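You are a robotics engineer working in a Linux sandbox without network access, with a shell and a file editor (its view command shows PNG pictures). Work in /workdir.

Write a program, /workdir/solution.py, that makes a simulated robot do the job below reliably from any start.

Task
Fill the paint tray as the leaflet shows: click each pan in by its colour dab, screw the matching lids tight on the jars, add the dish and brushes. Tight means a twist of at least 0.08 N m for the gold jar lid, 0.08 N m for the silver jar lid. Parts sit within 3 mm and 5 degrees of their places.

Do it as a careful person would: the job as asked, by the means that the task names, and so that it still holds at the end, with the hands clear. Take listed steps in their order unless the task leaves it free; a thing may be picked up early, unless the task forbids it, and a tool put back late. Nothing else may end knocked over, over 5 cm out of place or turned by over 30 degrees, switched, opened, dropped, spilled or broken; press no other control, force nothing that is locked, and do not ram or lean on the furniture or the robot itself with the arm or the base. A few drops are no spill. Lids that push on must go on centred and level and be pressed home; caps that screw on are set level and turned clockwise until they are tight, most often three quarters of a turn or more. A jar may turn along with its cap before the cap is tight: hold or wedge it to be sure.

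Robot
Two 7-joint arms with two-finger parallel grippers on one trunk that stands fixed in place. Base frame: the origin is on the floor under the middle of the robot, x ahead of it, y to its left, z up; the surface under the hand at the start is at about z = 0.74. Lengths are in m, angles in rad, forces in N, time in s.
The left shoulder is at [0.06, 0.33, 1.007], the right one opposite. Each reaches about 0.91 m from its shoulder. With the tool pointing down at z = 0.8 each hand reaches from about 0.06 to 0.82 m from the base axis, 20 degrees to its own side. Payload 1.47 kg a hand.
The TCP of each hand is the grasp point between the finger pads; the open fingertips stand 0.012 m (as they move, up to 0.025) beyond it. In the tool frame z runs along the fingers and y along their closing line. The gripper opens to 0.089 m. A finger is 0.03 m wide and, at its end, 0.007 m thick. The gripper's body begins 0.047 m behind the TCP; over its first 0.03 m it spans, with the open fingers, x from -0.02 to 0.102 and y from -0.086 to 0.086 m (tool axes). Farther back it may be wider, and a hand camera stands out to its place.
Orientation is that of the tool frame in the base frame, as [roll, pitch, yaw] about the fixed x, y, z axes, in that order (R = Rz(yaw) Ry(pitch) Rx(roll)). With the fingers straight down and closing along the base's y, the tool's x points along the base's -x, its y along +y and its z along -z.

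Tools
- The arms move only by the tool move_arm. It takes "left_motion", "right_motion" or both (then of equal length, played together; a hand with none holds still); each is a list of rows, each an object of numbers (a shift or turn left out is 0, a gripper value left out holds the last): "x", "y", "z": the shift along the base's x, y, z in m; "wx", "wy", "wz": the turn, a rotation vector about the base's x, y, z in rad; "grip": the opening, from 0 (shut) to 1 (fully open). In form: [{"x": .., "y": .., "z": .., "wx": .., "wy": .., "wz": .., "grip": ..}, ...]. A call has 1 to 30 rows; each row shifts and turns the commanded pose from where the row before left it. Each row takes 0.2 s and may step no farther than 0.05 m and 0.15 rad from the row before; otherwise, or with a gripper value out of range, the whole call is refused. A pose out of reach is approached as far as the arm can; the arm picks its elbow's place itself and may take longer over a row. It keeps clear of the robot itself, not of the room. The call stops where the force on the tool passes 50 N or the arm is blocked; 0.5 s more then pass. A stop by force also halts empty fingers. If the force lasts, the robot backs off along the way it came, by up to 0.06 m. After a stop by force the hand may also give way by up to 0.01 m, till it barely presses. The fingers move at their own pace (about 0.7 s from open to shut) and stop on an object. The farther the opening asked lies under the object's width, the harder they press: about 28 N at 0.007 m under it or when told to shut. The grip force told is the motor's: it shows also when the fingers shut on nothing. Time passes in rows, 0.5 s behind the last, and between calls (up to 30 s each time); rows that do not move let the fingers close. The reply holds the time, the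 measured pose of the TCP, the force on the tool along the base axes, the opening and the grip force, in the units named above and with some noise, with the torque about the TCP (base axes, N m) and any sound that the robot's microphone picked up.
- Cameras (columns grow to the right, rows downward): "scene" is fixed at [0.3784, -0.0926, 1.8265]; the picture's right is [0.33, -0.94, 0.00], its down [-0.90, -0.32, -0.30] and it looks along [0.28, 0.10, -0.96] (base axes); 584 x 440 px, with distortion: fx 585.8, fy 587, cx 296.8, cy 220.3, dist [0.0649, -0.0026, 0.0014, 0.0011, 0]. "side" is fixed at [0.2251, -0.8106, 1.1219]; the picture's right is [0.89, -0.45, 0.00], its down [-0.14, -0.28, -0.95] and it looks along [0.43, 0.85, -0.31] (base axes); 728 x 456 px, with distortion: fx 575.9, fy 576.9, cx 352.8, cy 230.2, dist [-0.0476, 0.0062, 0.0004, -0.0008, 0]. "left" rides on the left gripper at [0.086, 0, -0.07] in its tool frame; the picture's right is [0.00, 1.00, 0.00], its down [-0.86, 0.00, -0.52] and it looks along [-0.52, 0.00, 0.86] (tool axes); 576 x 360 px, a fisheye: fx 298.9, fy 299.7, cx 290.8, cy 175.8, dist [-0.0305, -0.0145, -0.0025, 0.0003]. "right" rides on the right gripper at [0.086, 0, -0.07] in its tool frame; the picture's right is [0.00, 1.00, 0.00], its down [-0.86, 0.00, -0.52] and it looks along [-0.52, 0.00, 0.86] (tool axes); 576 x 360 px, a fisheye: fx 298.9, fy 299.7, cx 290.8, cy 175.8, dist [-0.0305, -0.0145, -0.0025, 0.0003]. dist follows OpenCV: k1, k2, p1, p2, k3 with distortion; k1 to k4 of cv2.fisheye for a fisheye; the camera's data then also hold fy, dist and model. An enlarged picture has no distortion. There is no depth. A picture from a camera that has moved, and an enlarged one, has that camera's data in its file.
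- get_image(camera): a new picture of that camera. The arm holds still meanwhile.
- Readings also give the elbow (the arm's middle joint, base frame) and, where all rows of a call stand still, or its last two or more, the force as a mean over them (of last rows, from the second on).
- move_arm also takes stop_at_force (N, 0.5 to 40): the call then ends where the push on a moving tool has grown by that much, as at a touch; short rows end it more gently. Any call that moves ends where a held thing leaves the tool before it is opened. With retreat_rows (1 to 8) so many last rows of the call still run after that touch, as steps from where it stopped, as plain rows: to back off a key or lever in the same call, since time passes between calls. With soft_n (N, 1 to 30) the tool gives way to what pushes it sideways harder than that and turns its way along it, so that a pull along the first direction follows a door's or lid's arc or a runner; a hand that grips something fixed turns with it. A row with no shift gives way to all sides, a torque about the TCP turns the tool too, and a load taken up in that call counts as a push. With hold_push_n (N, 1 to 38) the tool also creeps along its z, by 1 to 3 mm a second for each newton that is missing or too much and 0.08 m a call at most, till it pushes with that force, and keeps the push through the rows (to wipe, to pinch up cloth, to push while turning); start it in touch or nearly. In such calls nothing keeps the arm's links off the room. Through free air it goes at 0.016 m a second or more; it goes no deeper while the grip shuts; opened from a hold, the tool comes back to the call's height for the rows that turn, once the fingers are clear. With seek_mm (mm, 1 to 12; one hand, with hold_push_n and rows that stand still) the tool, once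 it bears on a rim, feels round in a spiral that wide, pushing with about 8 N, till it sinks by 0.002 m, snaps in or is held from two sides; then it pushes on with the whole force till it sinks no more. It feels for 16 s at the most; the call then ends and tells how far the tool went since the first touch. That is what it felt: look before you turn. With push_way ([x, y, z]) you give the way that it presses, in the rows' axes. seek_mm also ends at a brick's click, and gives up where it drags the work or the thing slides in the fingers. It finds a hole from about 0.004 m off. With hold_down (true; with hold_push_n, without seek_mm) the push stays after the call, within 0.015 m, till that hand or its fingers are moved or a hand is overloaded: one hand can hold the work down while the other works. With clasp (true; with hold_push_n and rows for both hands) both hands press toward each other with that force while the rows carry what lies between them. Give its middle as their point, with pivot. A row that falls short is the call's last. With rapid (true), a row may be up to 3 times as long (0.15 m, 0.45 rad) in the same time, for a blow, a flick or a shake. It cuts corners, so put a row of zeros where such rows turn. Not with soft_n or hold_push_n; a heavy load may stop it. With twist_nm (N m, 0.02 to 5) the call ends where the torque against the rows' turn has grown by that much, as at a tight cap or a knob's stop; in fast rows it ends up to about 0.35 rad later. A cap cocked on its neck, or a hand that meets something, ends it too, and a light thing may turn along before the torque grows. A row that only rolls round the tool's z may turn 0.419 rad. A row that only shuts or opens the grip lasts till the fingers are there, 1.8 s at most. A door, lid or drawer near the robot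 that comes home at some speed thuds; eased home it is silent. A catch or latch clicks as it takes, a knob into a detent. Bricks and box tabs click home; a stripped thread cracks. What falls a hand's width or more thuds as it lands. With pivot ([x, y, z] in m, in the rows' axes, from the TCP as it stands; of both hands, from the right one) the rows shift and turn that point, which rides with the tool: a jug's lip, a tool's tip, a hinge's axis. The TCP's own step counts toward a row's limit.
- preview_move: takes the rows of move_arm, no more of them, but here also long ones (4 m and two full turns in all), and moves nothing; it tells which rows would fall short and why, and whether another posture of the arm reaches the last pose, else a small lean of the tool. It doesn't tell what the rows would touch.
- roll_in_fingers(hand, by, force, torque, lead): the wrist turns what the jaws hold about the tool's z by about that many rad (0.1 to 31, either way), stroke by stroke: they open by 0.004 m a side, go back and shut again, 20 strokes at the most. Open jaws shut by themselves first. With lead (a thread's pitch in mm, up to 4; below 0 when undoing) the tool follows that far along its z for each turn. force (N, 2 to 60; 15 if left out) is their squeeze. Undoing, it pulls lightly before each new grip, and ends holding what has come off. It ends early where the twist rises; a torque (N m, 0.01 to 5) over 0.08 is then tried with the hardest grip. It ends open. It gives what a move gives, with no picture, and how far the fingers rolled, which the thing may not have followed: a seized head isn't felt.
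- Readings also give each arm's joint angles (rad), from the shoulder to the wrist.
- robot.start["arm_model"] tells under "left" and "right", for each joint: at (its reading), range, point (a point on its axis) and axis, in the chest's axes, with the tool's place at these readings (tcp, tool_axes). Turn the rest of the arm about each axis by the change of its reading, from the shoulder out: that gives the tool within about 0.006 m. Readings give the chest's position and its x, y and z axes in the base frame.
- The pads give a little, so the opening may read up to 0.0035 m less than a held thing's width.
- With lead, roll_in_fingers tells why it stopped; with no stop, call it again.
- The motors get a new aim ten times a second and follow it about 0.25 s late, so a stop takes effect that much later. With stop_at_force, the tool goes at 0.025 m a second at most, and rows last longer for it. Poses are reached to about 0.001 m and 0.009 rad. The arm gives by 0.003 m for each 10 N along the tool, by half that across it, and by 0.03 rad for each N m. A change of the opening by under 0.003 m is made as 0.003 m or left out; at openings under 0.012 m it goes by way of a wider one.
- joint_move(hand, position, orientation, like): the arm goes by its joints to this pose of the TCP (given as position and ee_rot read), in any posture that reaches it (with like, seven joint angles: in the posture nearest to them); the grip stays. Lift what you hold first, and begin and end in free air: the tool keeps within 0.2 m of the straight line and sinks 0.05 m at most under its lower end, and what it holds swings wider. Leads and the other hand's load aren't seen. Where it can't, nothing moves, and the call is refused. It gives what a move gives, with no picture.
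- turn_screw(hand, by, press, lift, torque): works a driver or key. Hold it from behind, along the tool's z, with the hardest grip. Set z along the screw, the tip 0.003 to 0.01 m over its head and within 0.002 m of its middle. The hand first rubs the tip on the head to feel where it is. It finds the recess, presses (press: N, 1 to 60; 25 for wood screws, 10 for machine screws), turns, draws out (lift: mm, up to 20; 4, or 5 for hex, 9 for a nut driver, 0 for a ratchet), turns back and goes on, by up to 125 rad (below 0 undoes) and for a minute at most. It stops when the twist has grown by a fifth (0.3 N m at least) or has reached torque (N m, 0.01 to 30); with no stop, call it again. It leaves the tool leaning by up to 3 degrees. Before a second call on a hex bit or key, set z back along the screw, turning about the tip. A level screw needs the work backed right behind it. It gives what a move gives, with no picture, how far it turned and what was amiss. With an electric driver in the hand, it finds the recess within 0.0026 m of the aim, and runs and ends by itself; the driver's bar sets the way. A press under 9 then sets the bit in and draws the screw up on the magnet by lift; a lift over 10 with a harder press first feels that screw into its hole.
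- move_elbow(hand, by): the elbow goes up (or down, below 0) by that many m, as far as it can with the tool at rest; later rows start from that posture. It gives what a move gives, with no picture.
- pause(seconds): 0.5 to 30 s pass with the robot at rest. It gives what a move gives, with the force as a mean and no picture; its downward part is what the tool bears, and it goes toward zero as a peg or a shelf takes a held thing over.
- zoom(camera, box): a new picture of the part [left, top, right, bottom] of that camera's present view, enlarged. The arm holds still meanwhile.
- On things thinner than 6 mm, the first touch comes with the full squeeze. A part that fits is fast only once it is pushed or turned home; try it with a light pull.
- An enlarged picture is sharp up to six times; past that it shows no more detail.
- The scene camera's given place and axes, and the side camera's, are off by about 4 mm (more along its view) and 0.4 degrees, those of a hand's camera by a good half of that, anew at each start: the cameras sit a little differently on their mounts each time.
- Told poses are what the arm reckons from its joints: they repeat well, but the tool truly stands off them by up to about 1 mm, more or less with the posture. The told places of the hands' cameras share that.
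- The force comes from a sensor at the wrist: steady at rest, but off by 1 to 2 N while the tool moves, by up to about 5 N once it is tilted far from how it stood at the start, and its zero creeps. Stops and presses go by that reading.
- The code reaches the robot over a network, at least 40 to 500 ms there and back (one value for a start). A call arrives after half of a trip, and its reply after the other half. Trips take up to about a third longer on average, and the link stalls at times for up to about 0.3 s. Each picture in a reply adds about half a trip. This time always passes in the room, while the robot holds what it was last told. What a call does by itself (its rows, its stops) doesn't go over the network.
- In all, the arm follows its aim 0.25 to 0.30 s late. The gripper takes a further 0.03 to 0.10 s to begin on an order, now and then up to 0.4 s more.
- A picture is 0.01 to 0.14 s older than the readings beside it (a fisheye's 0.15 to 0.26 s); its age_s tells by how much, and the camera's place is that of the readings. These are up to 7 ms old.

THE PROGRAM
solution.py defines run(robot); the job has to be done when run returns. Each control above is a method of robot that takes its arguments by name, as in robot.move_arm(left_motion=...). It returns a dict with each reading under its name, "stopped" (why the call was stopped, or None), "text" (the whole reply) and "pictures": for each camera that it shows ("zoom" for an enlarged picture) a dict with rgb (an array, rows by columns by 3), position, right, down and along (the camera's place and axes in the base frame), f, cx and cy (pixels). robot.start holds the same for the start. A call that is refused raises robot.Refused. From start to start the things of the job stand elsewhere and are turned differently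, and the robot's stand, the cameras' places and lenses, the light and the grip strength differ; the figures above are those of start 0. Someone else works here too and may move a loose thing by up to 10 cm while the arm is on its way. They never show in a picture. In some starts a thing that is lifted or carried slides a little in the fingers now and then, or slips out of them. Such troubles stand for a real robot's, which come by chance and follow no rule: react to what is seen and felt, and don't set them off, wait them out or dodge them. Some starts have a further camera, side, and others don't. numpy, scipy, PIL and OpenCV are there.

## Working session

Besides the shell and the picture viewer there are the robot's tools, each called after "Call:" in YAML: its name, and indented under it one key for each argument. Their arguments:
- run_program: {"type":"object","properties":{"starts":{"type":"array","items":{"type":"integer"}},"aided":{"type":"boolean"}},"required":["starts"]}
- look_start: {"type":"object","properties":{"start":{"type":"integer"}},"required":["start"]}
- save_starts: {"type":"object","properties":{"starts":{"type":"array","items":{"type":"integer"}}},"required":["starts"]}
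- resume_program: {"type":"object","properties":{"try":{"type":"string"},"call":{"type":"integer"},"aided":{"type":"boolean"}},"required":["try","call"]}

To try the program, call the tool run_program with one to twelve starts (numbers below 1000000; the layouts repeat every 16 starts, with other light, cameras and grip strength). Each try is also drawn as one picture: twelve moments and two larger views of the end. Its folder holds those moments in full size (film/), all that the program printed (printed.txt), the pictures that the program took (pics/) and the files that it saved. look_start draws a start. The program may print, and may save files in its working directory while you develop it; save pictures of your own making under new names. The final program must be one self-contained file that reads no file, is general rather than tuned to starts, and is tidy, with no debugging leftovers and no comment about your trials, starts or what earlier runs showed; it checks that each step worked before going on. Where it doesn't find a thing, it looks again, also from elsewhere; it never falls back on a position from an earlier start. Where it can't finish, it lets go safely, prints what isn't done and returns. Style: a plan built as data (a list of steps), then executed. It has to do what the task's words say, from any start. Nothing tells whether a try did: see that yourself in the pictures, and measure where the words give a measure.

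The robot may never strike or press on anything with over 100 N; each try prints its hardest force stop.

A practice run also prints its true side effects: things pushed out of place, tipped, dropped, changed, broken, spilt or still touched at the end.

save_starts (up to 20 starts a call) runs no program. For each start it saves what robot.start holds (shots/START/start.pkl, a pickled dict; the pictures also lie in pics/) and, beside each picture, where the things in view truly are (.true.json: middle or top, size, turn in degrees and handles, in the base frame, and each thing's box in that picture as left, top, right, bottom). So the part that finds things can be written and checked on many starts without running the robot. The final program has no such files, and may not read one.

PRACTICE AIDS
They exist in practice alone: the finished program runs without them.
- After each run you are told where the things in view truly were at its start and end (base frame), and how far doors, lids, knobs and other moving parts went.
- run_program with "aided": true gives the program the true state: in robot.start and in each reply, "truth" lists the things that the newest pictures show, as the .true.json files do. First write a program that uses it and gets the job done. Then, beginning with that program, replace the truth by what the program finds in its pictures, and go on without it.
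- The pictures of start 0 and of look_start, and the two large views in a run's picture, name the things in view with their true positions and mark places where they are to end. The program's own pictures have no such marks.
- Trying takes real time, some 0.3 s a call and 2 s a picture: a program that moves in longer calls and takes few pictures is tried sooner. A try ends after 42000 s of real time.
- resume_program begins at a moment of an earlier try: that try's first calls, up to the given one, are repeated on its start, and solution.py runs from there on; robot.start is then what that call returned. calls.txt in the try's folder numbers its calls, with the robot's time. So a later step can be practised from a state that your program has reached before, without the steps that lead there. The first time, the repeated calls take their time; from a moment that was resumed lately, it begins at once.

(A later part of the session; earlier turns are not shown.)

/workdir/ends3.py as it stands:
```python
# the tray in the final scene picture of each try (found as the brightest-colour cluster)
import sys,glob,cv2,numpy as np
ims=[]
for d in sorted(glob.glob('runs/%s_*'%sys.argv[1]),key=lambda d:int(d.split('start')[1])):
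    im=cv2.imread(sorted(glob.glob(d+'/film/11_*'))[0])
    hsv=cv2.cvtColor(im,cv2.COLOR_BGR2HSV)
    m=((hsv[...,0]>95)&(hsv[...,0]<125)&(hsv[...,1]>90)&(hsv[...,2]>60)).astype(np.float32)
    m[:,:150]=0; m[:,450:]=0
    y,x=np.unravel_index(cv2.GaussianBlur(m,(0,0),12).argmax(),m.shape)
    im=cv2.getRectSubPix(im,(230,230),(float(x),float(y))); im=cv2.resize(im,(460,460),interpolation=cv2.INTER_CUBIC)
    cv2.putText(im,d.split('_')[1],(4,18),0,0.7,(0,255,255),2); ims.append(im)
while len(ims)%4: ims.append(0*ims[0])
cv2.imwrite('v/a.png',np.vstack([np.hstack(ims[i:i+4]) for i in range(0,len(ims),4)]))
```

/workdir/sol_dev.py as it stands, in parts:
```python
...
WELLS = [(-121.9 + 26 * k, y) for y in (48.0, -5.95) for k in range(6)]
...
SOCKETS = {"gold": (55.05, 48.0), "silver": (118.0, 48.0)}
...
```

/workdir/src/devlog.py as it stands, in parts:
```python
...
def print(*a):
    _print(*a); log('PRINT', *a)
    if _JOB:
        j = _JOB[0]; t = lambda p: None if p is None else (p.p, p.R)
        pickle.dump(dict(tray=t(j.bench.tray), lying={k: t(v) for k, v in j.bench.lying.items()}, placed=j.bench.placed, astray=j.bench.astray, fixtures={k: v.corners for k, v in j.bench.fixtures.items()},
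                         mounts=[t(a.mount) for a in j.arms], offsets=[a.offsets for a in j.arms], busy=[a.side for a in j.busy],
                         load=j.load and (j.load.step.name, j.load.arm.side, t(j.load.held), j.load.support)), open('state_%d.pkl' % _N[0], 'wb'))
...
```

Call:
run_program:
  starts: [79,80,81,82,1003,2004,3005,4006,5007,6008,7009,8010]

```text
start 79: the program ran to its end; ended at 1038 s after 609 calls; force stops 0; side effects: none; picture: runs/040_start79/film.png
truly, at the start (base frame, m): paint tray middle [0.59, -0.009, 0.755], turned -7.0 degrees; gold wax jar middle [0.52, -0.326, 0.757], turned 143.0 degrees; silver wax jar middle [0.519, -0.257, 0.757], turned -26.0 degrees; mixing dish middle [0.404, -0.459, 0.748], turned 178.0 degrees; blue paintbrush middle [0.689, -0.34, 0.756], turned -90.0 degrees; blue paintbrush middle [0.731, -0.34, 0.756], turned -90.0 degrees; white paint pan middle [0.494, 0.412, 0.746], turned 10.0 degrees; yellow paint pan middle [0.56, 0.261, 0.746], turned -62.0 degrees; orange paint pan middle [0.721, 0.229, 0.746], turned -178.0 degrees; red paint pan middle [0.665, 0.218, 0.746], turned -127.0 degrees; pink paint pan middle [0.736, 0.437, 0.746], turned -29.0 degrees; purple paint pan middle [0.354, 0.031, 0.746], turned -18.0 degrees; blue paint pan middle [0.624, 0.272, 0.746], turned -58.0 degrees; teal paint pan middle [0.421, 0.23, 0.746], turned 151.0 degrees; green paint pan middle [0.763, 0.136, 0.746], turned -85.0 degrees; brown paint pan middle [0.434, 0.279, 0.746], turned 100.0 degrees
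truly, at the end (base frame, m): paint tray middle [0.57, -0.001, 0.755], turned -7.0 degrees; gold wax jar middle [0.63, 0.04, 0.773], turned 172.0 degrees; silver wax jar middle [0.693, 0.032, 0.773], turned -5.0 degrees; mixing dish middle [0.661, -0.052, 0.764], turned 173.0 degrees; blue paintbrush middle [0.514, -0.044, 0.768], turned -7.0 degrees; blue paintbrush middle [0.51, -0.074, 0.768], turned -7.0 degrees; white paint pan middle [0.455, 0.061, 0.762], turned 173.0 degrees; yellow paint pan middle [0.48, 0.058, 0.762], turned -7.0 degrees; orange paint pan middle [0.506, 0.055, 0.762], turned 173.0 degrees; red paint pan middle [0.532, 0.052, 0.762], turned 173.0 degrees; pink paint pan middle [0.558, 0.049, 0.762], turned -7.0 degrees; purple paint pan middle [0.584, 0.045, 0.762], turned -7.0 degrees; blue paint pan middle [0.448, 0.008, 0.762], turned -7.0 degrees; teal paint pan middle [0.474, 0.005, 0.762], turned 173.0 degrees; green paint pan middle [0.5, 0.001, 0.762], turned 173.0 degrees; brown paint pan middle [0.525, -0.002, 0.762], turned 173.0 degrees
white pan: the white pan has slid in the fingers
orange pan: the orange pan has slid in the fingers
black pan: the black pan has slid in the fingers
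silver jar: the silver jar has slid in the fingers
The tray is filled.

start 80: the program ran to its end; ended at 937 s after 511 calls; force stops 0; side effects: none; picture: runs/040_start80/film.png
truly, at the start (base frame, m): paint tray middle [0.594, 0.064, 0.755], turned -14.0 degrees; gold wax jar middle [0.613, -0.283, 0.757], turned -38.0 degrees; silver wax jar middle [0.561, -0.186, 0.757], turned -102.0 degrees; mixing dish middle [0.619, -0.393, 0.748], turned -113.0 degrees; blue paintbrush middle [0.739, -0.24, 0.756], turned -90.0 degrees; blue paintbrush middle [0.781, -0.24, 0.756], turned -90.0 degrees; white paint pan middle [0.681, 0.463, 0.746], turned 61.0 degrees; yellow paint pan middle [0.606, 0.416, 0.746], turned 44.0 degrees; orange paint pan middle [0.652, 0.339, 0.746], turned 5.0 degrees; red paint pan middle [0.645, 0.233, 0.746], turned 12.0 degrees; pink paint pan middle [0.841, 0.321, 0.746], turned 113.0 degrees; purple paint pan middle [0.487, 0.299, 0.746], turned -77.0 degrees; blue paint pan middle [0.699, 0.293, 0.746], turned 175.0 degrees; teal paint pan middle [0.576, 0.324, 0.746], turned 56.0 degrees; green paint pan middle [0.724, 0.231, 0.746], turned 59.0 degrees; brown paint pan middle [0.545, 0.384, 0.746], turned -144.0 degrees
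truly, at the end (base frame, m): paint tray middle [0.595, 0.065, 0.755], turned -14.0 degrees; gold wax jar middle [0.66, 0.098, 0.773], turned 76.0 degrees; silver wax jar middle [0.721, 0.082, 0.773], turned -15.0 degrees; mixing dish middle [0.68, 0.003, 0.764], turned 166.0 degrees; blue paintbrush middle [0.535, 0.029, 0.768], turned -14.0 degrees; blue paintbrush middle [0.526, -0.001, 0.768], turned -14.0 degrees; white paint pan middle [0.488, 0.141, 0.762], turned -14.0 degrees; yellow paint pan middle [0.513, 0.135, 0.762], turned -14.0 degrees; orange paint pan middle [0.538, 0.128, 0.762], turned -14.0 degrees; red paint pan middle [0.564, 0.122, 0.762], turned -14.0 degrees; pink paint pan middle [0.589, 0.116, 0.762], turned 166.0 degrees; purple paint pan middle [0.614, 0.109, 0.762], turned -14.0 degrees; blue paint pan middle [0.475, 0.089, 0.762], turned 166.0 degrees; teal paint pan middle [0.5, 0.082, 0.762], turned -14.0 degrees; green paint pan middle [0.525, 0.076, 0.762], turned -14.0 degrees; brown paint pan middle [0.551, 0.07, 0.762], turned 166.0 degrees
The tray is filled.

start 81: the program ran to its end; ended at 1138 s after 531 calls; force stops 0; side effects: none; picture: runs/040_start81/film.png
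truly, at the start (base frame, m): paint tray middle [0.576, -0.092, 0.755], turned -89.0 degrees; gold wax jar middle [0.407, -0.388, 0.757], turned 20.0 degrees; silver wax jar middle [0.486, -0.301, 0.757], turned 140.0 degrees; mixing dish middle [0.448, -0.521, 0.748], turned -171.0 degrees; blue paintbrush middle [0.689, -0.39, 0.756], turned -90.0 degrees; blue paintbrush middle [0.731, -0.39, 0.756], turned -90.0 degrees; white paint pan middle [0.735, 0.365, 0.746], turned -77.0 degrees; yellow paint pan middle [0.408, 0.173, 0.746], turned -88.0 degrees; orange paint pan middle [0.741, 0.082, 0.746], turned -92.0 degrees; red paint pan middle [0.613, 0.119, 0.746], turned -120.0 degrees; pink paint pan middle [0.683, 0.191, 0.746], turned 127.0 degrees; purple paint pan middle [0.531, 0.131, 0.746], turned 99.0 degrees; blue paint pan middle [0.754, 0.239, 0.746], turned 34.0 degrees; teal paint pan middle [0.548, 0.201, 0.746], turned 25.0 degrees; green paint pan middle [0.734, 0.022, 0.746], turned 5.0 degrees; brown paint pan middle [0.618, 0.424, 0.746], turned -49.0 degrees
truly, at the end (base frame, m): paint tray middle [0.576, -0.092, 0.755], turned -90.0 degrees; gold wax jar middle [0.624, -0.147, 0.773], turned 2.0 degrees; silver wax jar middle [0.625, -0.21, 0.773], turned 180.0 degrees; mixing dish middle [0.537, -0.191, 0.764], turned -90.0 degrees; blue paintbrush middle [0.526, -0.044, 0.768], turned -89.0 degrees; blue paintbrush middle [0.496, -0.042, 0.768], turned -90.0 degrees; white paint pan middle [0.623, 0.03, 0.762], turned -90.0 degrees; yellow paint pan middle [0.624, 0.004, 0.762], turned -90.0 degrees; orange paint pan middle [0.624, -0.022, 0.762], turned -89.0 degrees; red paint pan middle [0.624, -0.048, 0.762], turned 91.0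 degrees; pink paint pan middle [0.624, -0.074, 0.762], turned 91.0 degrees; purple paint pan middle [0.624, -0.1, 0.762], turned 90.0 degrees; blue paint pan middle [0.569, 0.03, 0.762], turned -89.0 degrees; teal paint pan middle [0.57, 0.004, 0.762], turned -90.0 degrees; green paint pan middle [0.57, -0.022, 0.762], turned -89.0 degrees; brown paint pan middle [0.57, -0.048, 0.762], turned -90.0 degrees
blue pan: the blue pan has slid in the fingers
second brush: the second brush has slid in the fingers
The tray is filled.

start 82: the program ran to its end; ended at 1033 s after 548 calls; force stops 0; side effects: none; picture: runs/040_start82/film.png
truly, at the start (base frame, m): paint tray middle [0.676, -0.099, 0.755], turned -88.0 degrees; gold wax jar middle [0.467, -0.419, 0.757], turned -94.0 degrees; silver wax jar middle [0.445, -0.175, 0.757], turned -98.0 degrees; mixing dish middle [0.55, -0.546, 0.748], turned -36.0 degrees; blue paintbrush middle [0.739, -0.39, 0.756], turned -90.0 degrees; blue paintbrush middle [0.781, -0.39, 0.756], turned -90.0 degrees; white paint pan middle [0.753, 0.349, 0.746], turned -58.0 degrees; yellow paint pan middle [0.405, 0.206, 0.746], turned -44.0 degrees; orange paint pan middle [0.745, 0.168, 0.746], turned -118.0 degrees; red paint pan middle [0.692, 0.112, 0.746], turned -157.0 degrees; pink paint pan middle [0.637, 0.341, 0.746], turned 167.0 degrees; purple paint pan middle [0.475, 0.004, 0.746], turned 48.0 degrees; blue paint pan middle [0.537, 0.244, 0.746], turned -125.0 degrees; teal paint pan middle [0.498, 0.109, 0.746], turned -168.0 degrees; green paint pan middle [0.814, 0.069, 0.746], turned 32.0 degrees; brown paint pan middle [0.682, 0.301, 0.746], turned -154.0 degrees
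truly, at the end (base frame, m): paint tray middle [0.636, -0.109, 0.755], turned -88.0 degrees; gold wax jar middle [0.686, -0.163, 0.773], turned -89.0 degrees; silver wax jar middle [0.688, -0.226, 0.773], turned -87.0 degrees; mixing dish middle [0.599, -0.208, 0.764], turned 92.0 degrees; blue paintbrush middle [0.585, -0.062, 0.768], turned -88.0 degrees; blue paintbrush middle [0.555, -0.061, 0.768], turned -88.0 degrees; white paint pan middle [0.68, 0.014, 0.762], turned -88.0 degrees; yellow paint pan middle [0.681, -0.012, 0.762], turned -88.0 degrees; orange paint pan middle [0.682, -0.038, 0.762], turned -89.0 degrees; red paint pan middle [0.683, -0.064, 0.762], turned -88.0 degrees; pink paint pan middle [0.684, -0.09, 0.762], turned -89.0 degrees; purple paint pan middle [0.684, -0.116, 0.762], turned 92.0 degrees; blue paint pan middle [0.627, 0.012, 0.762], turned 92.0 degrees; teal paint pan middle [0.627, -0.014, 0.762], turned 92.0 degrees; green paint pan middle [0.628, -0.04, 0.762], turned 92.0 degrees; brown paint pan middle [0.629, -0.066, 0.762], turned 92.0 degrees
The tray is filled.

start 1003: the program ran to its end; ended at 1008 s after 532 calls; force stops 0; side effects: none; picture: runs/040_start1003/film.png
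truly, at the start (base frame, m): paint tray middle [0.558, -0.192, 0.755], turned -14.0 degrees; gold wax jar middle [0.552, -0.43, 0.757], turned -98.0 degrees; silver wax jar middle [0.471, -0.405, 0.757], turned -106.0 degrees; mixing dish middle [0.438, -0.501, 0.748], turned 21.0 degrees; blue paintbrush middle [0.689, -0.44, 0.756], turned -90.0 degrees; blue paintbrush middle [0.731, -0.44, 0.756], turned -90.0 degrees; white paint pan middle [0.725, 0.167, 0.746], turned -127.0 degrees; yellow paint pan middle [0.47, 0.144, 0.746], turned 161.0 degrees; orange paint pan middle [0.841, 0.079, 0.746], turned 37.0 degrees; red paint pan middle [0.661, 0.09, 0.746], turned 169.0 degrees; pink paint pan middle [0.748, 0.286, 0.746], turned -90.0 degrees; purple paint pan middle [0.525, 0.024, 0.746], turned -2.0 degrees; blue paint pan middle [0.499, 0.201, 0.746], turned -57.0 degrees; teal paint pan middle [0.427, 0.066, 0.746], turned -110.0 degrees; green paint pan middle [0.705, 0.044, 0.746], turned -95.0 degrees; brown paint pan middle [0.566, 0.187, 0.746], turned -101.0 degrees
truly, at the end (base frame, m): paint tray middle [0.559, -0.19, 0.755], turned -14.0 degrees; gold wax jar middle [0.624, -0.156, 0.773], turned -104.0 degrees; silver wax jar middle [0.685, -0.171, 0.773], turned -104.0 degrees; mixing dish middle [0.644, -0.252, 0.764], turned -14.0 degrees; blue paintbrush middle [0.492, -0.255, 0.768], turned -14.0 degrees; blue paintbrush middle [0.499, -0.226, 0.768], turned -14.0 degrees; white paint pan middle [0.452, -0.114, 0.762], turned 166.0 degrees; yellow paint pan middle [0.477, -0.12, 0.762], turned 166.0 degrees; orange paint pan middle [0.503, -0.126, 0.762], turned 166.0 degrees; red paint pan middle [0.528, -0.132, 0.762],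 turned 166.0 degrees; pink paint pan middle [0.553, -0.139, 0.762], turned -14.0 degrees; purple paint pan middle [0.578, -0.145, 0.762], turned -14.0 degrees; blue paint pan middle [0.439, -0.166, 0.762], turned -14.0 degrees; teal paint pan middle [0.464, -0.172, 0.762], turned 166.0 degrees; green paint pan middle [0.49, -0.179, 0.762], turned -14.0 degrees; brown paint pan middle [0.515, -0.185, 0.762], turned -14.0 degrees
purple pan: the purple pan has slid in the fingers
blue pan: the blue pan has slid in the fingers
The tray is filled.

start 2004: the program ran to its end; ended at 989 s after 565 calls; force stops 0; side effects: none; picture: runs/040_start2004/film.png
truly, at the start (base frame, m): paint tray middle [0.581, -0.003, 0.755], turned 1.0 degrees; gold wax jar middle [0.575, -0.319, 0.757], turned 91.0 degrees; silver wax jar middle [0.595, -0.254, 0.757], turned -70.0 degrees; mixing dish middle [0.517, -0.517, 0.748], turned 62.0 degrees; blue paintbrush middle [0.739, -0.29, 0.756], turned -90.0 degrees; blue paintbrush middle [0.781, -0.29, 0.756], turned -90.0 degrees; white paint pan middle [0.745, 0.447, 0.746], turned -93.0 degrees; yellow paint pan middle [0.521, 0.266, 0.746], turned -168.0 degrees; orange paint pan middle [0.824, 0.27, 0.746], turned -12.0 degrees; red paint pan middle [0.749, 0.238, 0.746], turned -105.0 degrees; pink paint pan middle [0.849, 0.4, 0.746], turned 62.0 degrees; purple paint pan middle [0.616, 0.221, 0.746], turned -178.0 degrees; blue paint pan middle [0.605, 0.367, 0.746], turned -32.0 degrees; teal paint pan middle [0.691, 0.168, 0.746], turned -88.0 degrees; green paint pan middle [0.793, 0.199, 0.746], turned -92.0 degrees; brown paint pan middle [0.55, 0.431, 0.746], turned 20.0 degrees
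truly, at the end (base frame, m): paint tray middle [0.58, -0.007, 0.755], turned 2.0 degrees; gold wax jar middle [0.633, 0.043, 0.773], turned 93.0 degrees; silver wax jar middle [0.697, 0.045, 0.773], turned 3.0 degrees; mixing dish middle [0.679, -0.044, 0.764], turned 2.0 degrees; blue paintbrush middle [0.532, -0.058, 0.768], turned 2.0 degrees; blue paintbrush middle [0.533, -0.088, 0.768], turned 1.0 degrees; white paint pan middle [0.457, 0.038, 0.762], turned -178.0 degrees; yellow paint pan middle [0.483, 0.039, 0.762], turned -178.0 degrees; orange paint pan middle [0.509, 0.039, 0.762], turned 1.0 degrees; red paint pan middle [0.535, 0.04, 0.762], turned -178.0 degrees; pink paint pan middle [0.561, 0.041, 0.762], turned -178.0 degrees; purple paint pan middle [0.587, 0.042, 0.762], turned -178.0 degrees; blue paint pan middle [0.458, -0.016, 0.762], turned 2.0 degrees; teal paint pan middle [0.484, -0.015, 0.762], turned 2.0 degrees; green paint pan middle [0.51, -0.015, 0.762], turned -178.0 degrees; brown paint pan middle [0.536, -0.014, 0.762], turned 2.0 degrees
grey pan: the grey pan has slid in the fingers
grey pan: the grey pan has slid in the fingers
The tray is filled.

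start 3005: the program ran to its end; ended at 1204 s after 588 calls; force stops 0; side effects: none; picture: runs/040_start3005/film.png
truly, at the start (base frame, m): paint tray middle [0.584, -0.197, 0.755], turned -177.0 degrees; gold wax jar middle [0.394, -0.483, 0.757], turned 123.0 degrees; silver wax jar middle [0.516, -0.377, 0.757], turned 136.0 degrees; mixing dish middle [0.561, -0.567, 0.748], turned 19.0 degrees; blue paintbrush middle [0.689, -0.44, 0.756], turned -90.0 degrees; blue paintbrush middle [0.731, -0.44, 0.756], turned -90.0 degrees; white paint pan middle [0.453, 0.26, 0.746], turned 108.0 degrees; yellow paint pan middle [0.635, 0.093, 0.746], turned -65.0 degrees; orange paint pan middle [0.778, 0.062, 0.746], turned -64.0 degrees; red paint pan middle [0.666, 0.018, 0.746], turned -153.0 degrees; pink paint pan middle [0.533, 0.208, 0.746], turned -142.0 degrees; purple paint pan middle [0.467, -0.04, 0.746], turned -67.0 degrees; blue paint pan middle [0.659, 0.143, 0.746], turned -116.0 degrees; teal paint pan middle [0.462, 0.046, 0.746], turned 138.0 degrees; green paint pan middle [0.717, 0.046, 0.746], turned 96.0 degrees; brown paint pan middle [0.527, 0.308, 0.746], turned -144.0 degrees
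truly, at the end (base frame, m): paint tray middle [0.584, -0.197, 0.755], turned -177.0 degrees; gold wax jar middle [0.531, -0.248, 0.773], turned -178.0 degrees; silver wax jar middle [0.468, -0.251, 0.773], turned -178.0 degrees; mixing dish middle [0.483, -0.163, 0.764], turned 3.0 degrees; blue paintbrush middle [0.63, -0.145, 0.768], turned -177.0 degrees; blue paintbrush middle [0.628, -0.115, 0.768], turned -177.0 degrees; white paint pan middle [0.708, -0.239, 0.762], turned -177.0 degrees; yellow paint pan middle [0.682, -0.24, 0.762], turned 3.0 degrees; orange paint pan middle [0.656, -0.242, 0.762], turned 3.0 degrees; red paint pan middle [0.63, -0.243, 0.762], turned -177.0 degrees; pink paint pan middle [0.604, -0.244, 0.762], turned -177.0 degrees; purple paint pan middle [0.578, -0.246, 0.762], turned -177.0 degrees; blue paint pan middle [0.705, -0.185, 0.762], turned -177.0 degrees; teal paint pan middle [0.679, -0.186, 0.762], turned -177.0 degrees; green paint pan middle [0.653, -0.188, 0.762], turned -177.0 degrees; brown paint pan middle [0.627, -0.189, 0.762], turned -177.0 degrees
white pan: the white pan does not lie as it seemed to
purple pan: the purple pan has slid in the fingers
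The tray is filled.

start 4006: the program ran to its end; ended at 862 s after 505 calls; force stops 0; side effects: none; picture: runs/040_start4006/film.png
truly, at the start (base frame, m): paint tray middle [0.612, 0.012, 0.755], turned 1.0 degrees; gold wax jar middle [0.468, -0.241, 0.757], turned -169.0 degrees; silver wax jar middle [0.423, -0.177, 0.757], turned 125.0 degrees; mixing dish middle [0.575, -0.37, 0.748], turned -126.0 degrees; blue paintbrush middle [0.689, -0.29, 0.756], turned -90.0 degrees; blue paintbrush middle [0.731, -0.29, 0.756], turned -90.0 degrees; white paint pan middle [0.603, 0.415, 0.746], turned -95.0 degrees; yellow paint pan middle [0.52, 0.267, 0.746], turned -72.0 degrees; orange paint pan middle [0.735, 0.289, 0.746], turned -141.0 degrees; red paint pan middle [0.649, 0.21, 0.746], turned -70.0 degrees; pink paint pan middle [0.662, 0.443, 0.746], turned 1.0 degrees; purple paint pan middle [0.512, 0.212, 0.746], turned -75.0 degrees; blue paint pan middle [0.67, 0.287, 0.746], turned 31.0 degrees; teal paint pan middle [0.584, 0.324, 0.746], turned -134.0 degrees; green paint pan middle [0.669, 0.158, 0.746], turned 7.0 degrees; brown paint pan middle [0.519, 0.368, 0.746], turned -169.0 degrees
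truly, at the end (base frame, m): paint tray middle [0.582, 0.01, 0.755], turned 0.0 degrees; gold wax jar middle [0.637, 0.059, 0.773], turned 180.0 degrees; silver wax jar middle [0.699, 0.059, 0.773], turned -179.0 degrees; mixing dish middle [0.679, -0.03, 0.764], turned -180.0 degrees; blue paintbrush middle [0.533, -0.04, 0.768], turned 1.0 degrees; blue paintbrush middle [0.533, -0.071, 0.768], turned 0.0 degrees; white paint pan middle [0.46, 0.057, 0.762], turned -180.0 degrees; yellow paint pan middle [0.486, 0.057, 0.762], turned 0.0 degrees; orange paint pan middle [0.512, 0.058, 0.762], turned -180.0 degrees; red paint pan middle [0.538, 0.058, 0.762], turned 0.0 degrees; pink paint pan middle [0.564, 0.058, 0.762], turned 0.0 degrees; purple paint pan middle [0.59, 0.058, 0.762], turned 1.0 degrees; blue paint pan middle [0.46, 0.003, 0.762], turned 0.0 degrees; teal paint pan middle [0.486, 0.003, 0.762], turned -180.0 degrees; green paint pan middle [0.512, 0.004, 0.762], turned 0.0 degrees; brown paint pan middle [0.538, 0.004, 0.762], turned -180.0 degrees
brown pan: the brown pan does not lie as it seemed to
The tray is filled.

start 5007: the program ran to its end; ended at 942 s after 498 calls; force stops 0; side effects: none; picture: runs/040_start5007/film.png
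truly, at the start (base frame, m): paint tray middle [0.59, -0.009, 0.755], turned -7.0 degrees; gold wax jar middle [0.52, -0.326, 0.757], turned 143.0 degrees; silver wax jar middle [0.519, -0.257, 0.757], turned -26.0 degrees; mixing dish middle [0.404, -0.459, 0.748], turned 178.0 degrees; blue paintbrush middle [0.689, -0.34, 0.756], turned -90.0 degrees; blue paintbrush middle [0.731, -0.34, 0.756], turned -90.0 degrees; white paint pan middle [0.494, 0.412, 0.746], turned 10.0 degrees; yellow paint pan middle [0.56, 0.261, 0.746], turned -62.0 degrees; orange paint pan middle [0.721, 0.229, 0.746], turned -178.0 degrees; red paint pan middle [0.665, 0.218, 0.746], turned -127.0 degrees; pink paint pan middle [0.736, 0.437, 0.746], turned -29.0 degrees; purple paint pan middle [0.354, 0.031, 0.746], turned -18.0 degrees; blue paint pan middle [0.624, 0.272, 0.746], turned -58.0 degrees; teal paint pan middle [0.421, 0.23, 0.746], turned 151.0 degrees; green paint pan middle [0.763, 0.136, 0.746], turned -85.0 degrees; brown paint pan middle [0.434, 0.279, 0.746], turned 100.0 degrees
truly, at the end (base frame, m): paint tray middle [0.57, -0.002, 0.755], turned -7.0 degrees; gold wax jar middle [0.631, 0.039, 0.773], turned 173.0 degrees; silver wax jar middle [0.693, 0.031, 0.773], turned 84.0 degrees; mixing dish middle [0.661, -0.055, 0.764], turned 173.0 degrees; blue paintbrush middle [0.514, -0.045, 0.768], turned -8.0 degrees; blue paintbrush middle [0.511, -0.074, 0.768], turned -8.0 degrees; white paint pan middle [0.455, 0.061, 0.762], turned -7.0 degrees; yellow paint pan middle [0.481, 0.058, 0.762], turned -8.0 degrees; orange paint pan middle [0.507, 0.055, 0.762], turned 173.0 degrees; red paint pan middle [0.533, 0.051, 0.762], turned 173.0 degrees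; pink paint pan middle [0.558, 0.048, 0.762], turned -7.0 degrees; purple paint pan middle [0.584, 0.045, 0.762], turned -8.0 degrees; blue paint pan middle [0.448, 0.008, 0.762], turned -7.0 degrees; teal paint pan middle [0.474, 0.005, 0.762], turned 173.0 degrees; green paint pan middle [0.5, 0.001, 0.762], turned 173.0 degrees; brown paint pan middle [0.526, -0.002, 0.762], turned 172.0 degrees
The tray is filled.

start 6008: the program ran to its end; ended at 841 s after 476 calls; force stops 0; side effects: none; picture: runs/040_start6008/film.png
truly, at the start (base frame, m): paint tray middle [0.602, -0.034, 0.755], turned -85.0 degrees; gold wax jar middle [0.501, -0.381, 0.757], turned 178.0 degrees; silver wax jar middle [0.331, -0.098, 0.757], turned -56.0 degrees; mixing dish middle [0.59, -0.464, 0.748], turned -41.0 degrees; blue paintbrush middle [0.689, -0.34, 0.756], turned -90.0 degrees; blue paintbrush middle [0.731, -0.34, 0.756], turned -90.0 degrees; white paint pan middle [0.56, 0.388, 0.746], turned -97.0 degrees; yellow paint pan middle [0.652, 0.326, 0.746], turned -101.0 degrees; orange paint pan middle [0.821, 0.091, 0.746], turned -85.0 degrees; red paint pan middle [0.706, 0.201, 0.746], turned -92.0 degrees; pink paint pan middle [0.737, 0.35, 0.746], turned 65.0 degrees; purple paint pan middle [0.441, 0.04, 0.746], turned -118.0 degrees; blue paint pan middle [0.62, 0.178, 0.746], turned -68.0 degrees; teal paint pan middle [0.476, 0.19, 0.746], turned -106.0 degrees; green paint pan middle [0.762, 0.091, 0.746], turned -174.0 degrees; brown paint pan middle [0.538, 0.232, 0.746], turned -16.0 degrees
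truly, at the end (base frame, m): paint tray middle [0.6, -0.036, 0.755], turned -86.0 degrees; gold wax jar middle [0.652, -0.088, 0.773], turned -175.0 degrees; silver wax jar middle [0.656, -0.15, 0.773], turned -87.0 degrees; mixing dish middle [0.566, -0.136, 0.764], turned 94.0 degrees; blue paintbrush middle [0.546, 0.01, 0.768], turned -86.0 degrees; blue paintbrush middle [0.517, 0.008, 0.768], turned -86.0 degrees; white paint pan middle [0.639, 0.089, 0.762], turned 94.0 degrees; yellow paint pan middle [0.641, 0.063, 0.762], turned 94.0 degrees; orange paint pan middle [0.643, 0.037, 0.762], turned -86.0 degrees; red paint pan middle [0.645, 0.011, 0.762], turned -86.0 degrees; pink paint pan middle [0.646, -0.015, 0.762], turned -86.0 degrees; purple paint pan middle [0.648, -0.041, 0.762], turned -86.0 degrees; blue paint pan middle [0.585, 0.085, 0.762], turned -86.0 degrees; teal paint pan middle [0.587, 0.059, 0.762], turned -86.0 degrees; green paint pan middle [0.589, 0.033, 0.762], turned 94.0 degrees; brown paint pan middle [0.591, 0.007, 0.762], turned -86.0 degrees
The tray is filled.

start 7009: the program ran to its end; ended at 844 s after 487 calls; force stops 0; side effects: none; picture: runs/040_start7009/film.png
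truly, at the start (base frame, m): paint tray middle [0.576, -0.092, 0.755], turned -89.0 degrees; gold wax jar middle [0.407, -0.388, 0.757], turned 20.0 degrees; silver wax jar middle [0.486, -0.301, 0.757], turned 140.0 degrees; mixing dish middle [0.448, -0.521, 0.748], turned -171.0 degrees; blue paintbrush middle [0.689, -0.39, 0.756], turned -90.0 degrees; blue paintbrush middle [0.731, -0.39, 0.756], turned -90.0 degrees; white paint pan middle [0.735, 0.365, 0.746], turned -77.0 degrees; yellow paint pan middle [0.408, 0.173, 0.746], turned -88.0 degrees; orange paint pan middle [0.741, 0.082, 0.746], turned -92.0 degrees; red paint pan middle [0.613, 0.119, 0.746], turned -120.0 degrees; pink paint pan middle [0.683, 0.191, 0.746], turned 127.0 degrees; purple paint pan middle [0.531, 0.131, 0.746], turned 99.0 degrees; blue paint pan middle [0.754, 0.239, 0.746], turned 34.0 degrees; teal paint pan middle [0.548, 0.201, 0.746], turned 25.0 degrees; green paint pan middle [0.734, 0.022, 0.746], turned 5.0 degrees; brown paint pan middle [0.618, 0.424, 0.746], turned -49.0 degrees
truly, at the end (base frame, m): paint tray middle [0.576, -0.093, 0.755], turned -90.0 degrees; gold wax jar middle [0.625, -0.147, 0.773], turned 0.0 degrees; silver wax jar middle [0.625, -0.21, 0.773], turned 179.0 degrees; mixing dish middle [0.538, -0.192, 0.764], turned -90.0 degrees; blue paintbrush middle [0.526, -0.043, 0.768], turned -89.0 degrees; blue paintbrush middle [0.496, -0.043, 0.768], turned -90.0 degrees; white paint pan middle [0.623, 0.03, 0.762], turned -89.0 degrees; yellow paint pan middle [0.623, 0.004, 0.762], turned -90.0 degrees; orange paint pan middle [0.624, -0.022, 0.762], turned 91.0 degrees; red paint pan middle [0.624, -0.048, 0.762], turned 91.0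 degrees; pink paint pan middle [0.624, -0.074, 0.762], turned 91.0 degrees; purple paint pan middle [0.624, -0.1, 0.762], turned 91.0 degrees; blue paint pan middle [0.569, 0.029, 0.762], turned 90.0 degrees; teal paint pan middle [0.569, 0.003, 0.762], turned -90.0 degrees; green paint pan middle [0.57, -0.023, 0.762], turned -89.0 degrees; brown paint pan middle [0.57, -0.049, 0.762], turned -90.0 degrees
purple pan: the purple pan does not lie as it seemed to
The tray is filled.

start 8010: the program ran to its end; ended at 1179 s after 588 calls; force stops 0; side effects: none; picture: runs/040_start8010/film.png
truly, at the start (base frame, m): paint tray middle [0.627, -0.008, 0.755], turned 8.0 degrees; gold wax jar middle [0.458, -0.331, 0.757], turned -170.0 degrees; silver wax jar middle [0.5, -0.175, 0.757], turned -57.0 degrees; mixing dish middle [0.589, -0.46, 0.748], turned -1.0 degrees; blue paintbrush middle [0.739, -0.29, 0.756], turned -90.0 degrees; blue paintbrush middle [0.781, -0.29, 0.756], turned -90.0 degrees; white paint pan middle [0.61, 0.406, 0.746], turned 50.0 degrees; yellow paint pan middle [0.435, 0.278, 0.746], turned 6.0 degrees; orange paint pan middle [0.734, 0.289, 0.746], turned -14.0 degrees; red paint pan middle [0.714, 0.158, 0.746], turned -148.0 degrees; pink paint pan middle [0.819, 0.378, 0.746], turned 118.0 degrees; purple paint pan middle [0.479, 0.15, 0.746], turned -42.0 degrees; blue paint pan middle [0.696, 0.4, 0.746], turned 143.0 degrees; teal paint pan middle [0.547, 0.252, 0.746], turned 10.0 degrees; green paint pan middle [0.603, 0.16, 0.746], turned 129.0 degrees; brown paint pan middle [0.523, 0.397, 0.746], turned -140.0 degrees
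truly, at the end (base frame, m): paint tray middle [0.587, -0.008, 0.755], turned 9.0 degrees; gold wax jar middle [0.634, 0.048, 0.773], turned -172.0 degrees; silver wax jar middle [0.696, 0.057, 0.773], turned 8.0 degrees; mixing dish middle [0.689, -0.033, 0.764], turned 9.0 degrees; blue paintbrush middle [0.545, -0.065, 0.768], turned 9.0 degrees; blue paintbrush middle [0.55, -0.095, 0.768], turned 9.0 degrees; white paint pan middle [0.459, 0.021, 0.762], turned 9.0 degrees; yellow paint pan middle [0.484, 0.025, 0.762], turned 9.0 degrees; orange paint pan middle [0.51, 0.029, 0.762], turned -171.0 degrees; red paint pan middle [0.536, 0.033, 0.762], turned 9.0 degrees; pink paint pan middle [0.562, 0.037, 0.762], turned 9.0 degrees; purple paint pan middle [0.587, 0.041, 0.762], turned 9.0 degrees; blue paint pan middle [0.467, -0.032, 0.762], turned 9.0 degrees; teal paint pan middle [0.493, -0.028, 0.762], turned 9.0 degrees; green paint pan middle [0.518, -0.024, 0.762], turned -171.0 degrees; brown paint pan middle [0.544, -0.02, 0.762], turned -171.0 degrees
orange pan: the orange pan has slid in the fingers
red pan: the red pan has slid in the fingers
blue pan: the blue pan has slid in the fingers
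black pan: the fingers did not close on the black pan as they should
The tray is filled.
```

```bash
cd /workdir && cmp solution.py old/solution_v4_validated039.py && cmp solution.py runs/040_start8010/solution.py && echo same && python3 ends3.py 040 && cat runs/039_*/printed.txt runs/040_*/printed.txt | sed -E 's/^[a-z ]+: (the [a-z]+ (pan|jar|lid|brush) )?//' | sort | uniq -c
```

```text
same
     24 The tray is filled.
      6 does not lie as it seemed to
     25 has slid in the fingers
      1 it slipped out of the right hand
      1 the fingers did not close on the black pan as they should
```

View /workdir/v/a.png

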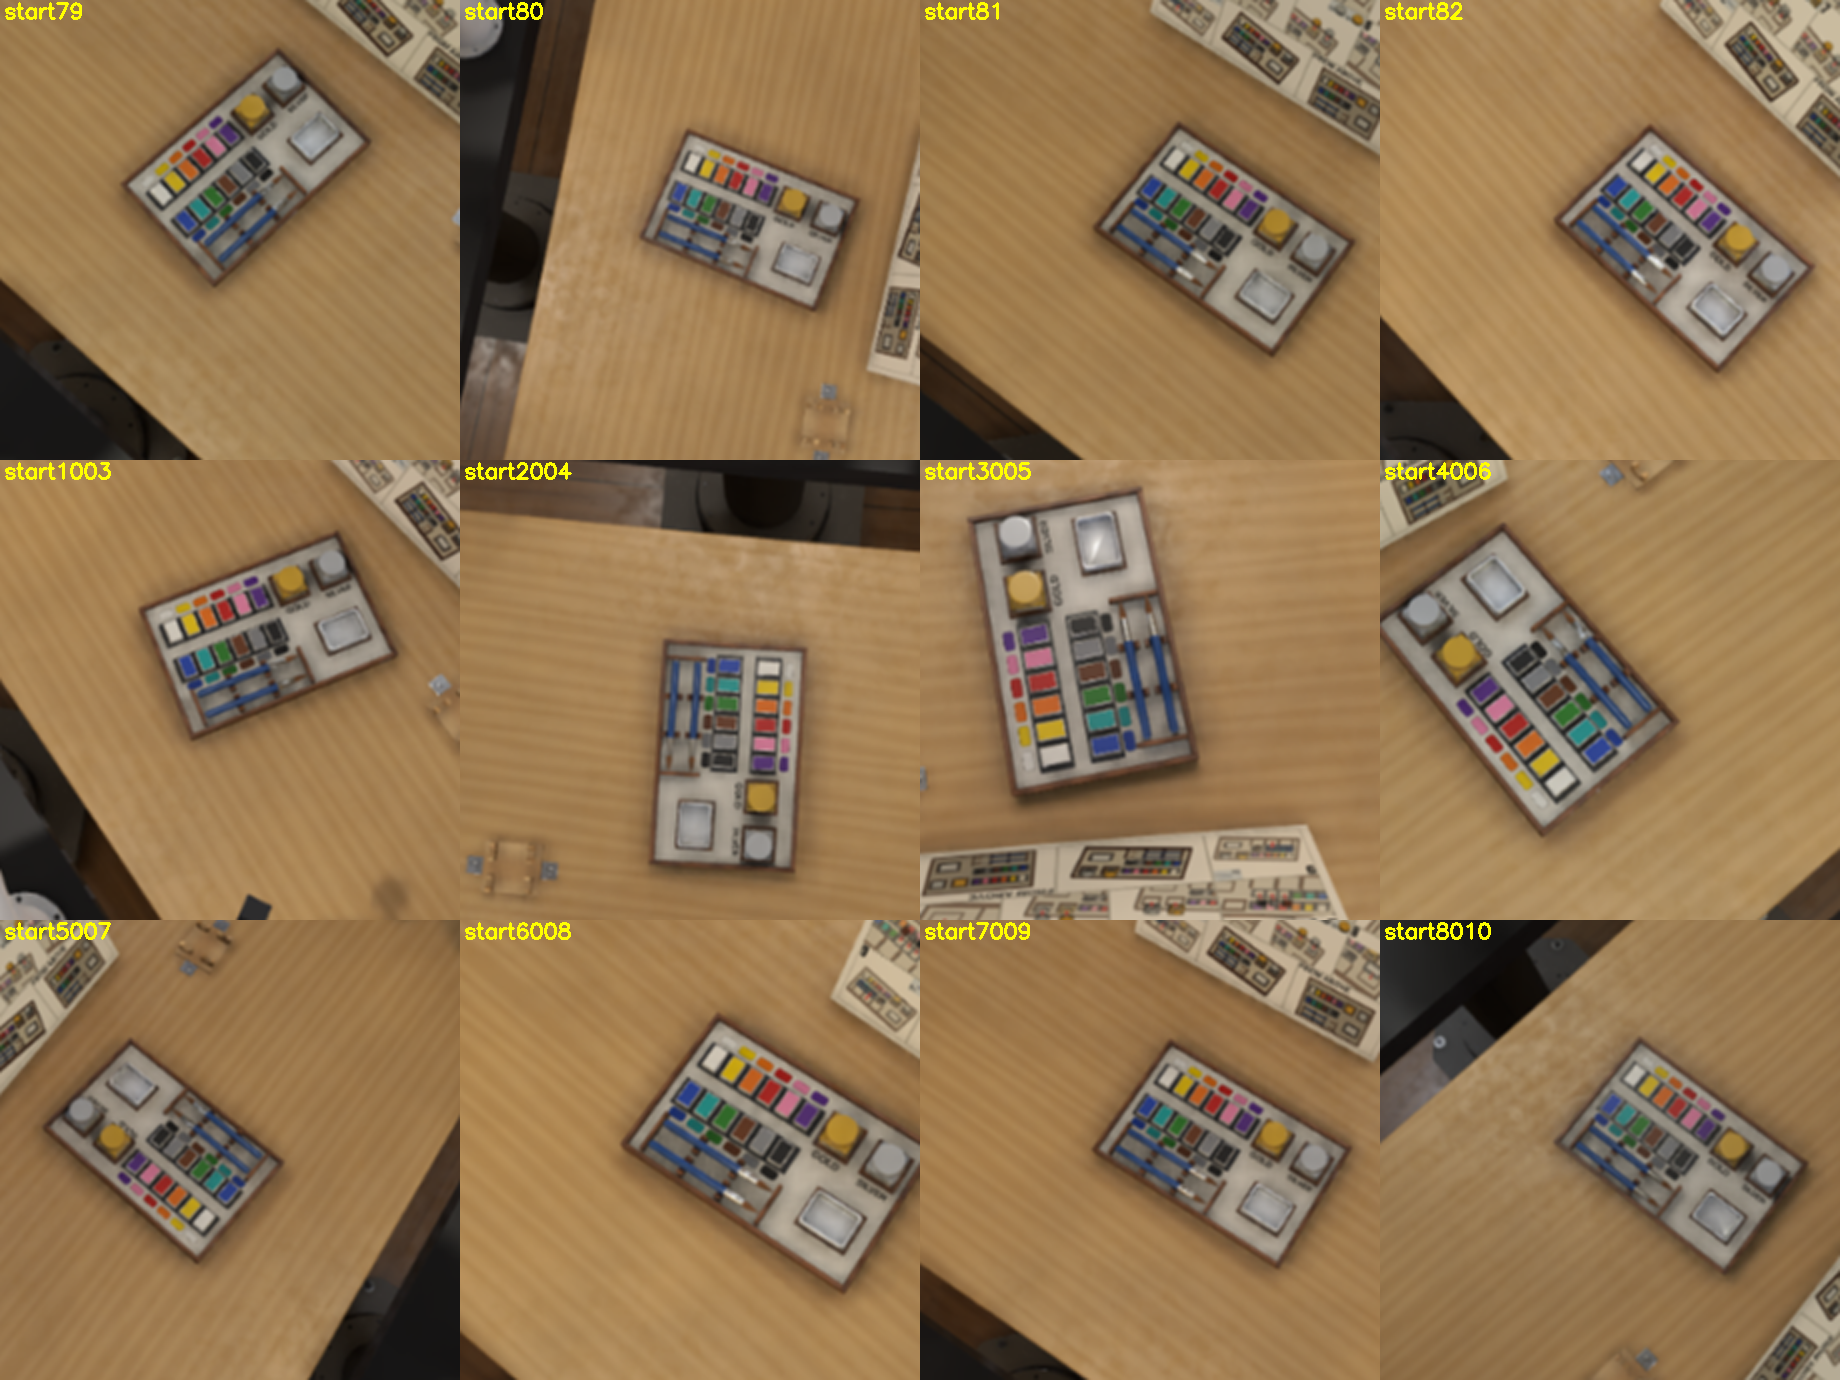

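```bash
cd /workdir && cat > meas40.py <<'EOF'
import numpy as np, solution as S
# true end places (mm, degrees) as reported: tray; gold jar, silver jar, dish, brush, brush; ten pans
D={
79:"570 -1 -7;630 40 172;693 32 -5;661 -52 173;514 -44 -7;510 -74 -7;455 61 173;480 58 -7;506 55 173;532 52 173;558 49 -7;584 45 -7;448 8 -7;474 5 173;500 1 173;525 -2 173",
80:"595 65 -14;660 98 76;721 82 -15;680 3 166;535 29 -14;526 -1 -14;488 141 -14;513 135 -14;538 128 -14;564 122 -14;589 116 166;614 109 -14;475 89 166;500 82 -14;525 76 -14;551 70 166",
81:"576 -92 -90;624 -147 2;625 -210 180;537 -191 -90;526 -44 -89;496 -42 -90;623 30 -90;624 4 -90;624 -22 -89;624 -48 91;624 -74 91;624 -100 90;569 30 -89;570 4 -90;570 -22 -89;570 -48 -90",
82:"636 -109 -88;686 -163 -89;688 -226 -87;599 -208 92;585 -62 -88;555 -61 -88;680 14 -88;681 -12 -88;682 -38 -89;683 -64 -88;684 -90 -89;684 -116 92;627 12 92;627 -14 92;628 -40 92;629 -66 92",
1003:"559 -190 -14;624 -156 -104;685 -171 -104;644 -252 -14;492 -255 -14;499 -226 -14;452 -114 166;477 -120 166;503 -126 166;528 -132 166;553 -139 -14;578 -145 -14;439 -166 -14;464 -172 166;490 -179 -14;515 -185 -14",
2004:"580 -7 2;633 43 93;697 45 3;679 -44 2;532 -58 2;533 -88 1;457 38 -178;483 39 -178;509 39 1;535 40 -178;561 41 -178;587 42 -178;458 -16 2;484 -15 2;510 -15 -178;536 -14 2",
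3005:"584 -197 -177;531 -248 -178;468 -251 -178;483 -163 3;630 -145 -177;628 -115 -177;708 -239 -177;682 -240 3;656 -242 3;630 -243 -177;604 -244 -177;578 -246 -177;705 -185 -177;679 -186 -177;653 -188 -177;627 -189 -177",
4006:"582 10 0;637 59 180;699 59 -179;679 -30 -180;533 -40 1;533 -71 0;460 57 -180;486 57 0;512 58 -180;538 58 0;564 58 0;590 58 1;460 3 0;486 3 -180;512 4 0;538 4 -180",
5007:"570 -2 -7;631 39 173;693 31 84;661 -55 173;514 -45 -8;511 -74 -8;455 61 -7;481 58 -8;507 55 173;533 51 173;558 48 -7;584 45 -8;448 8 -7;474 5 173;500 1 173;526 -2 172",
6008:"600 -36 -86;652 -88 -175;656 -150 -87;566 -136 94;546 10 -86;517 8 -86;639 89 94;641 63 94;643 37 -86;645 11 -86;646 -15 -86;648 -41 -86;585 85 -86;587 59 -86;589 33 94;591 7 -86",
7009:"576 -93 -90;625 -147 0;625 -210 179;538 -192 -90;526 -43 -89;496 -43 -90;623 30 -89;623 4 -90;624 -22 91;624 -48 91;624 -74 91;624 -100 91;569 29 90;569 3 -90;570 -23 -89;570 -49 -90",
8010:"587 -8 9;634 48 -172;696 57 8;689 -33 9;545 -65 9;550 -95 9;459 21 9;484 25 9;510 29 -171;536 33 9;562 37 9;587 41 9;467 -32 9;493 -28 9;518 -24 -171;544 -20 -171"}
for s,t in D.items():
    a=np.array([list(map(float,r.split())) for r in t.split(';')]); T=a[0]; c,n=np.cos(np.radians(T[2])),np.sin(np.radians(T[2]))
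    q=(a[1:,:2]-T[:2])@np.array([[c,-n],[n,c]])
    q[3:5]=q[3:5][np.argsort(-q[3:5,1])]
    want=np.array([S.SOCKETS['gold'],S.SOCKETS['silver'],S.DISH_FRAME,*S.CRADLES,*S.WELLS[:10]])
    per=np.array([90,90,180,360,360]+[180]*10); da=(a[1:,2]-T[2]+per/2)%per-per/2
    print(s,'worst %.1f mm, %.0f deg'%(np.linalg.norm(q-want,axis=1).max(),abs(da).max()))
EOF
python3 meas40.py; grep -c roll_in runs/040_*/calls.txt; grep -n "get_image" runs/040_start8010/calls.txt; ls runs/040_start8010/pics | grep -v zoom | grep png
```

```text
79 worst 1.5 mm, 2 deg
80 worst 1.4 mm, 1 deg
81 worst 1.9 mm, 2 deg
82 worst 1.4 mm, 1 deg
1003 worst 1.0 mm, 0 deg
2004 worst 1.5 mm, 1 deg
3005 worst 1.7 mm, 1 deg
4006 worst 1.4 mm, 1 deg
5007 worst 2.0 mm, 1 deg
6008 worst 1.1 mm, 1 deg
7009 worst 2.2 mm, 1 deg
8010 worst 1.4 mm, 1 deg
runs/040_start1003/calls.txt:2
runs/040_start2004/calls.txt:2
runs/040_start3005/calls.txt:2
runs/040_start4006/calls.txt:2
runs/040_start5007/calls.txt:2
runs/040_start6008/calls.txt:2
runs/040_start7009/calls.txt:2
runs/040_start79/calls.txt:2
runs/040_start80/calls.txt:2
runs/040_start8010/calls.txt:2
runs/040_start81/calls.txt:2
runs/040_start82/calls.txt:2
3:3 11.3 s get_image
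41:41 103.3 s get_image
114:114 222.8 s get_image
163:163 310.8 s get_image
270:270 489.6 s get_image
407:407 707.5 s get_image
000_left.png
000_right.png
000_scene.png
000_side.png
005_scene.png
053_scene.png
137_scene.png
191_scene.png
306_scene.png
449_scene.png
```

```bash
cd /workdir && sed -n 385,425p runs/040_start8010/calls.txt | tr '\n' ';' && python3 - <<'EOF'
import glob,cv2,numpy as np
ps=sorted(glob.glob('runs/040_start8010/pics/*_zoom.png'),key=lambda s:int(s.split('/')[-1].split('_')[0]))
n=lambda s:int(s.split('/')[-1].split('_')[0])
before=[p for p in ps if n(p)<449][-4:]; after=[p for p in ps if n(p)>449][8:16]
ims=[]
for p in before+after:
    im=cv2.resize(cv2.imread(p),(380,380),interpolation=cv2.INTER_AREA); im=(np.clip(im/255,0,1)**0.75*255).astype(np.uint8)
    cv2.putText(im,str(n(p)),(4,18),0,0.7,(0,255,255),2); ims.append(im)
cv2.imwrite('v/a.png',np.vstack([np.hstack(ims[i:i+4]) for i in range(0,12,4)]))
EOF
```

```text
385 674.0 s move_arm;386 675.2 s move_arm;387 676.6 s move_arm;388 677.7 s move_arm;389 679.7 s move_arm;390 681.3 s move_arm;391 683.0 s move_arm;392 684.5 s move_arm;393 686.1 s move_arm;394 687.7 s move_arm;395 688.8 s move_arm;396 690.2 s move_arm;397 690.5 s zoom;398 693.2 s move_arm;399 693.5 s zoom;400 694.9 s move_arm;401 697.7 s move_arm;402 699.0 s move_arm;403 700.4 s move_arm;404 701.6 s move_arm;405 702.9 s move_arm;406 707.2 s move_arm;407 707.5 s get_image;408 708.1 s zoom;409 708.7 s zoom;410 709.1 s zoom;411 709.6 s zoom;412 710.1 s zoom;413 710.6 s zoom;414 717.3 s move_arm;415 717.5 s zoom;416 722.6 s move_arm;417 727.8 s move_arm;418 728.1 s zoom;419 732.2 s move_arm;420 733.5 s move_arm;421 734.9 s move_arm;422 738.2 s joint_move;423 740.1 s move_arm;424 740.4 s zoom;425 744.5 s move_arm;
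```

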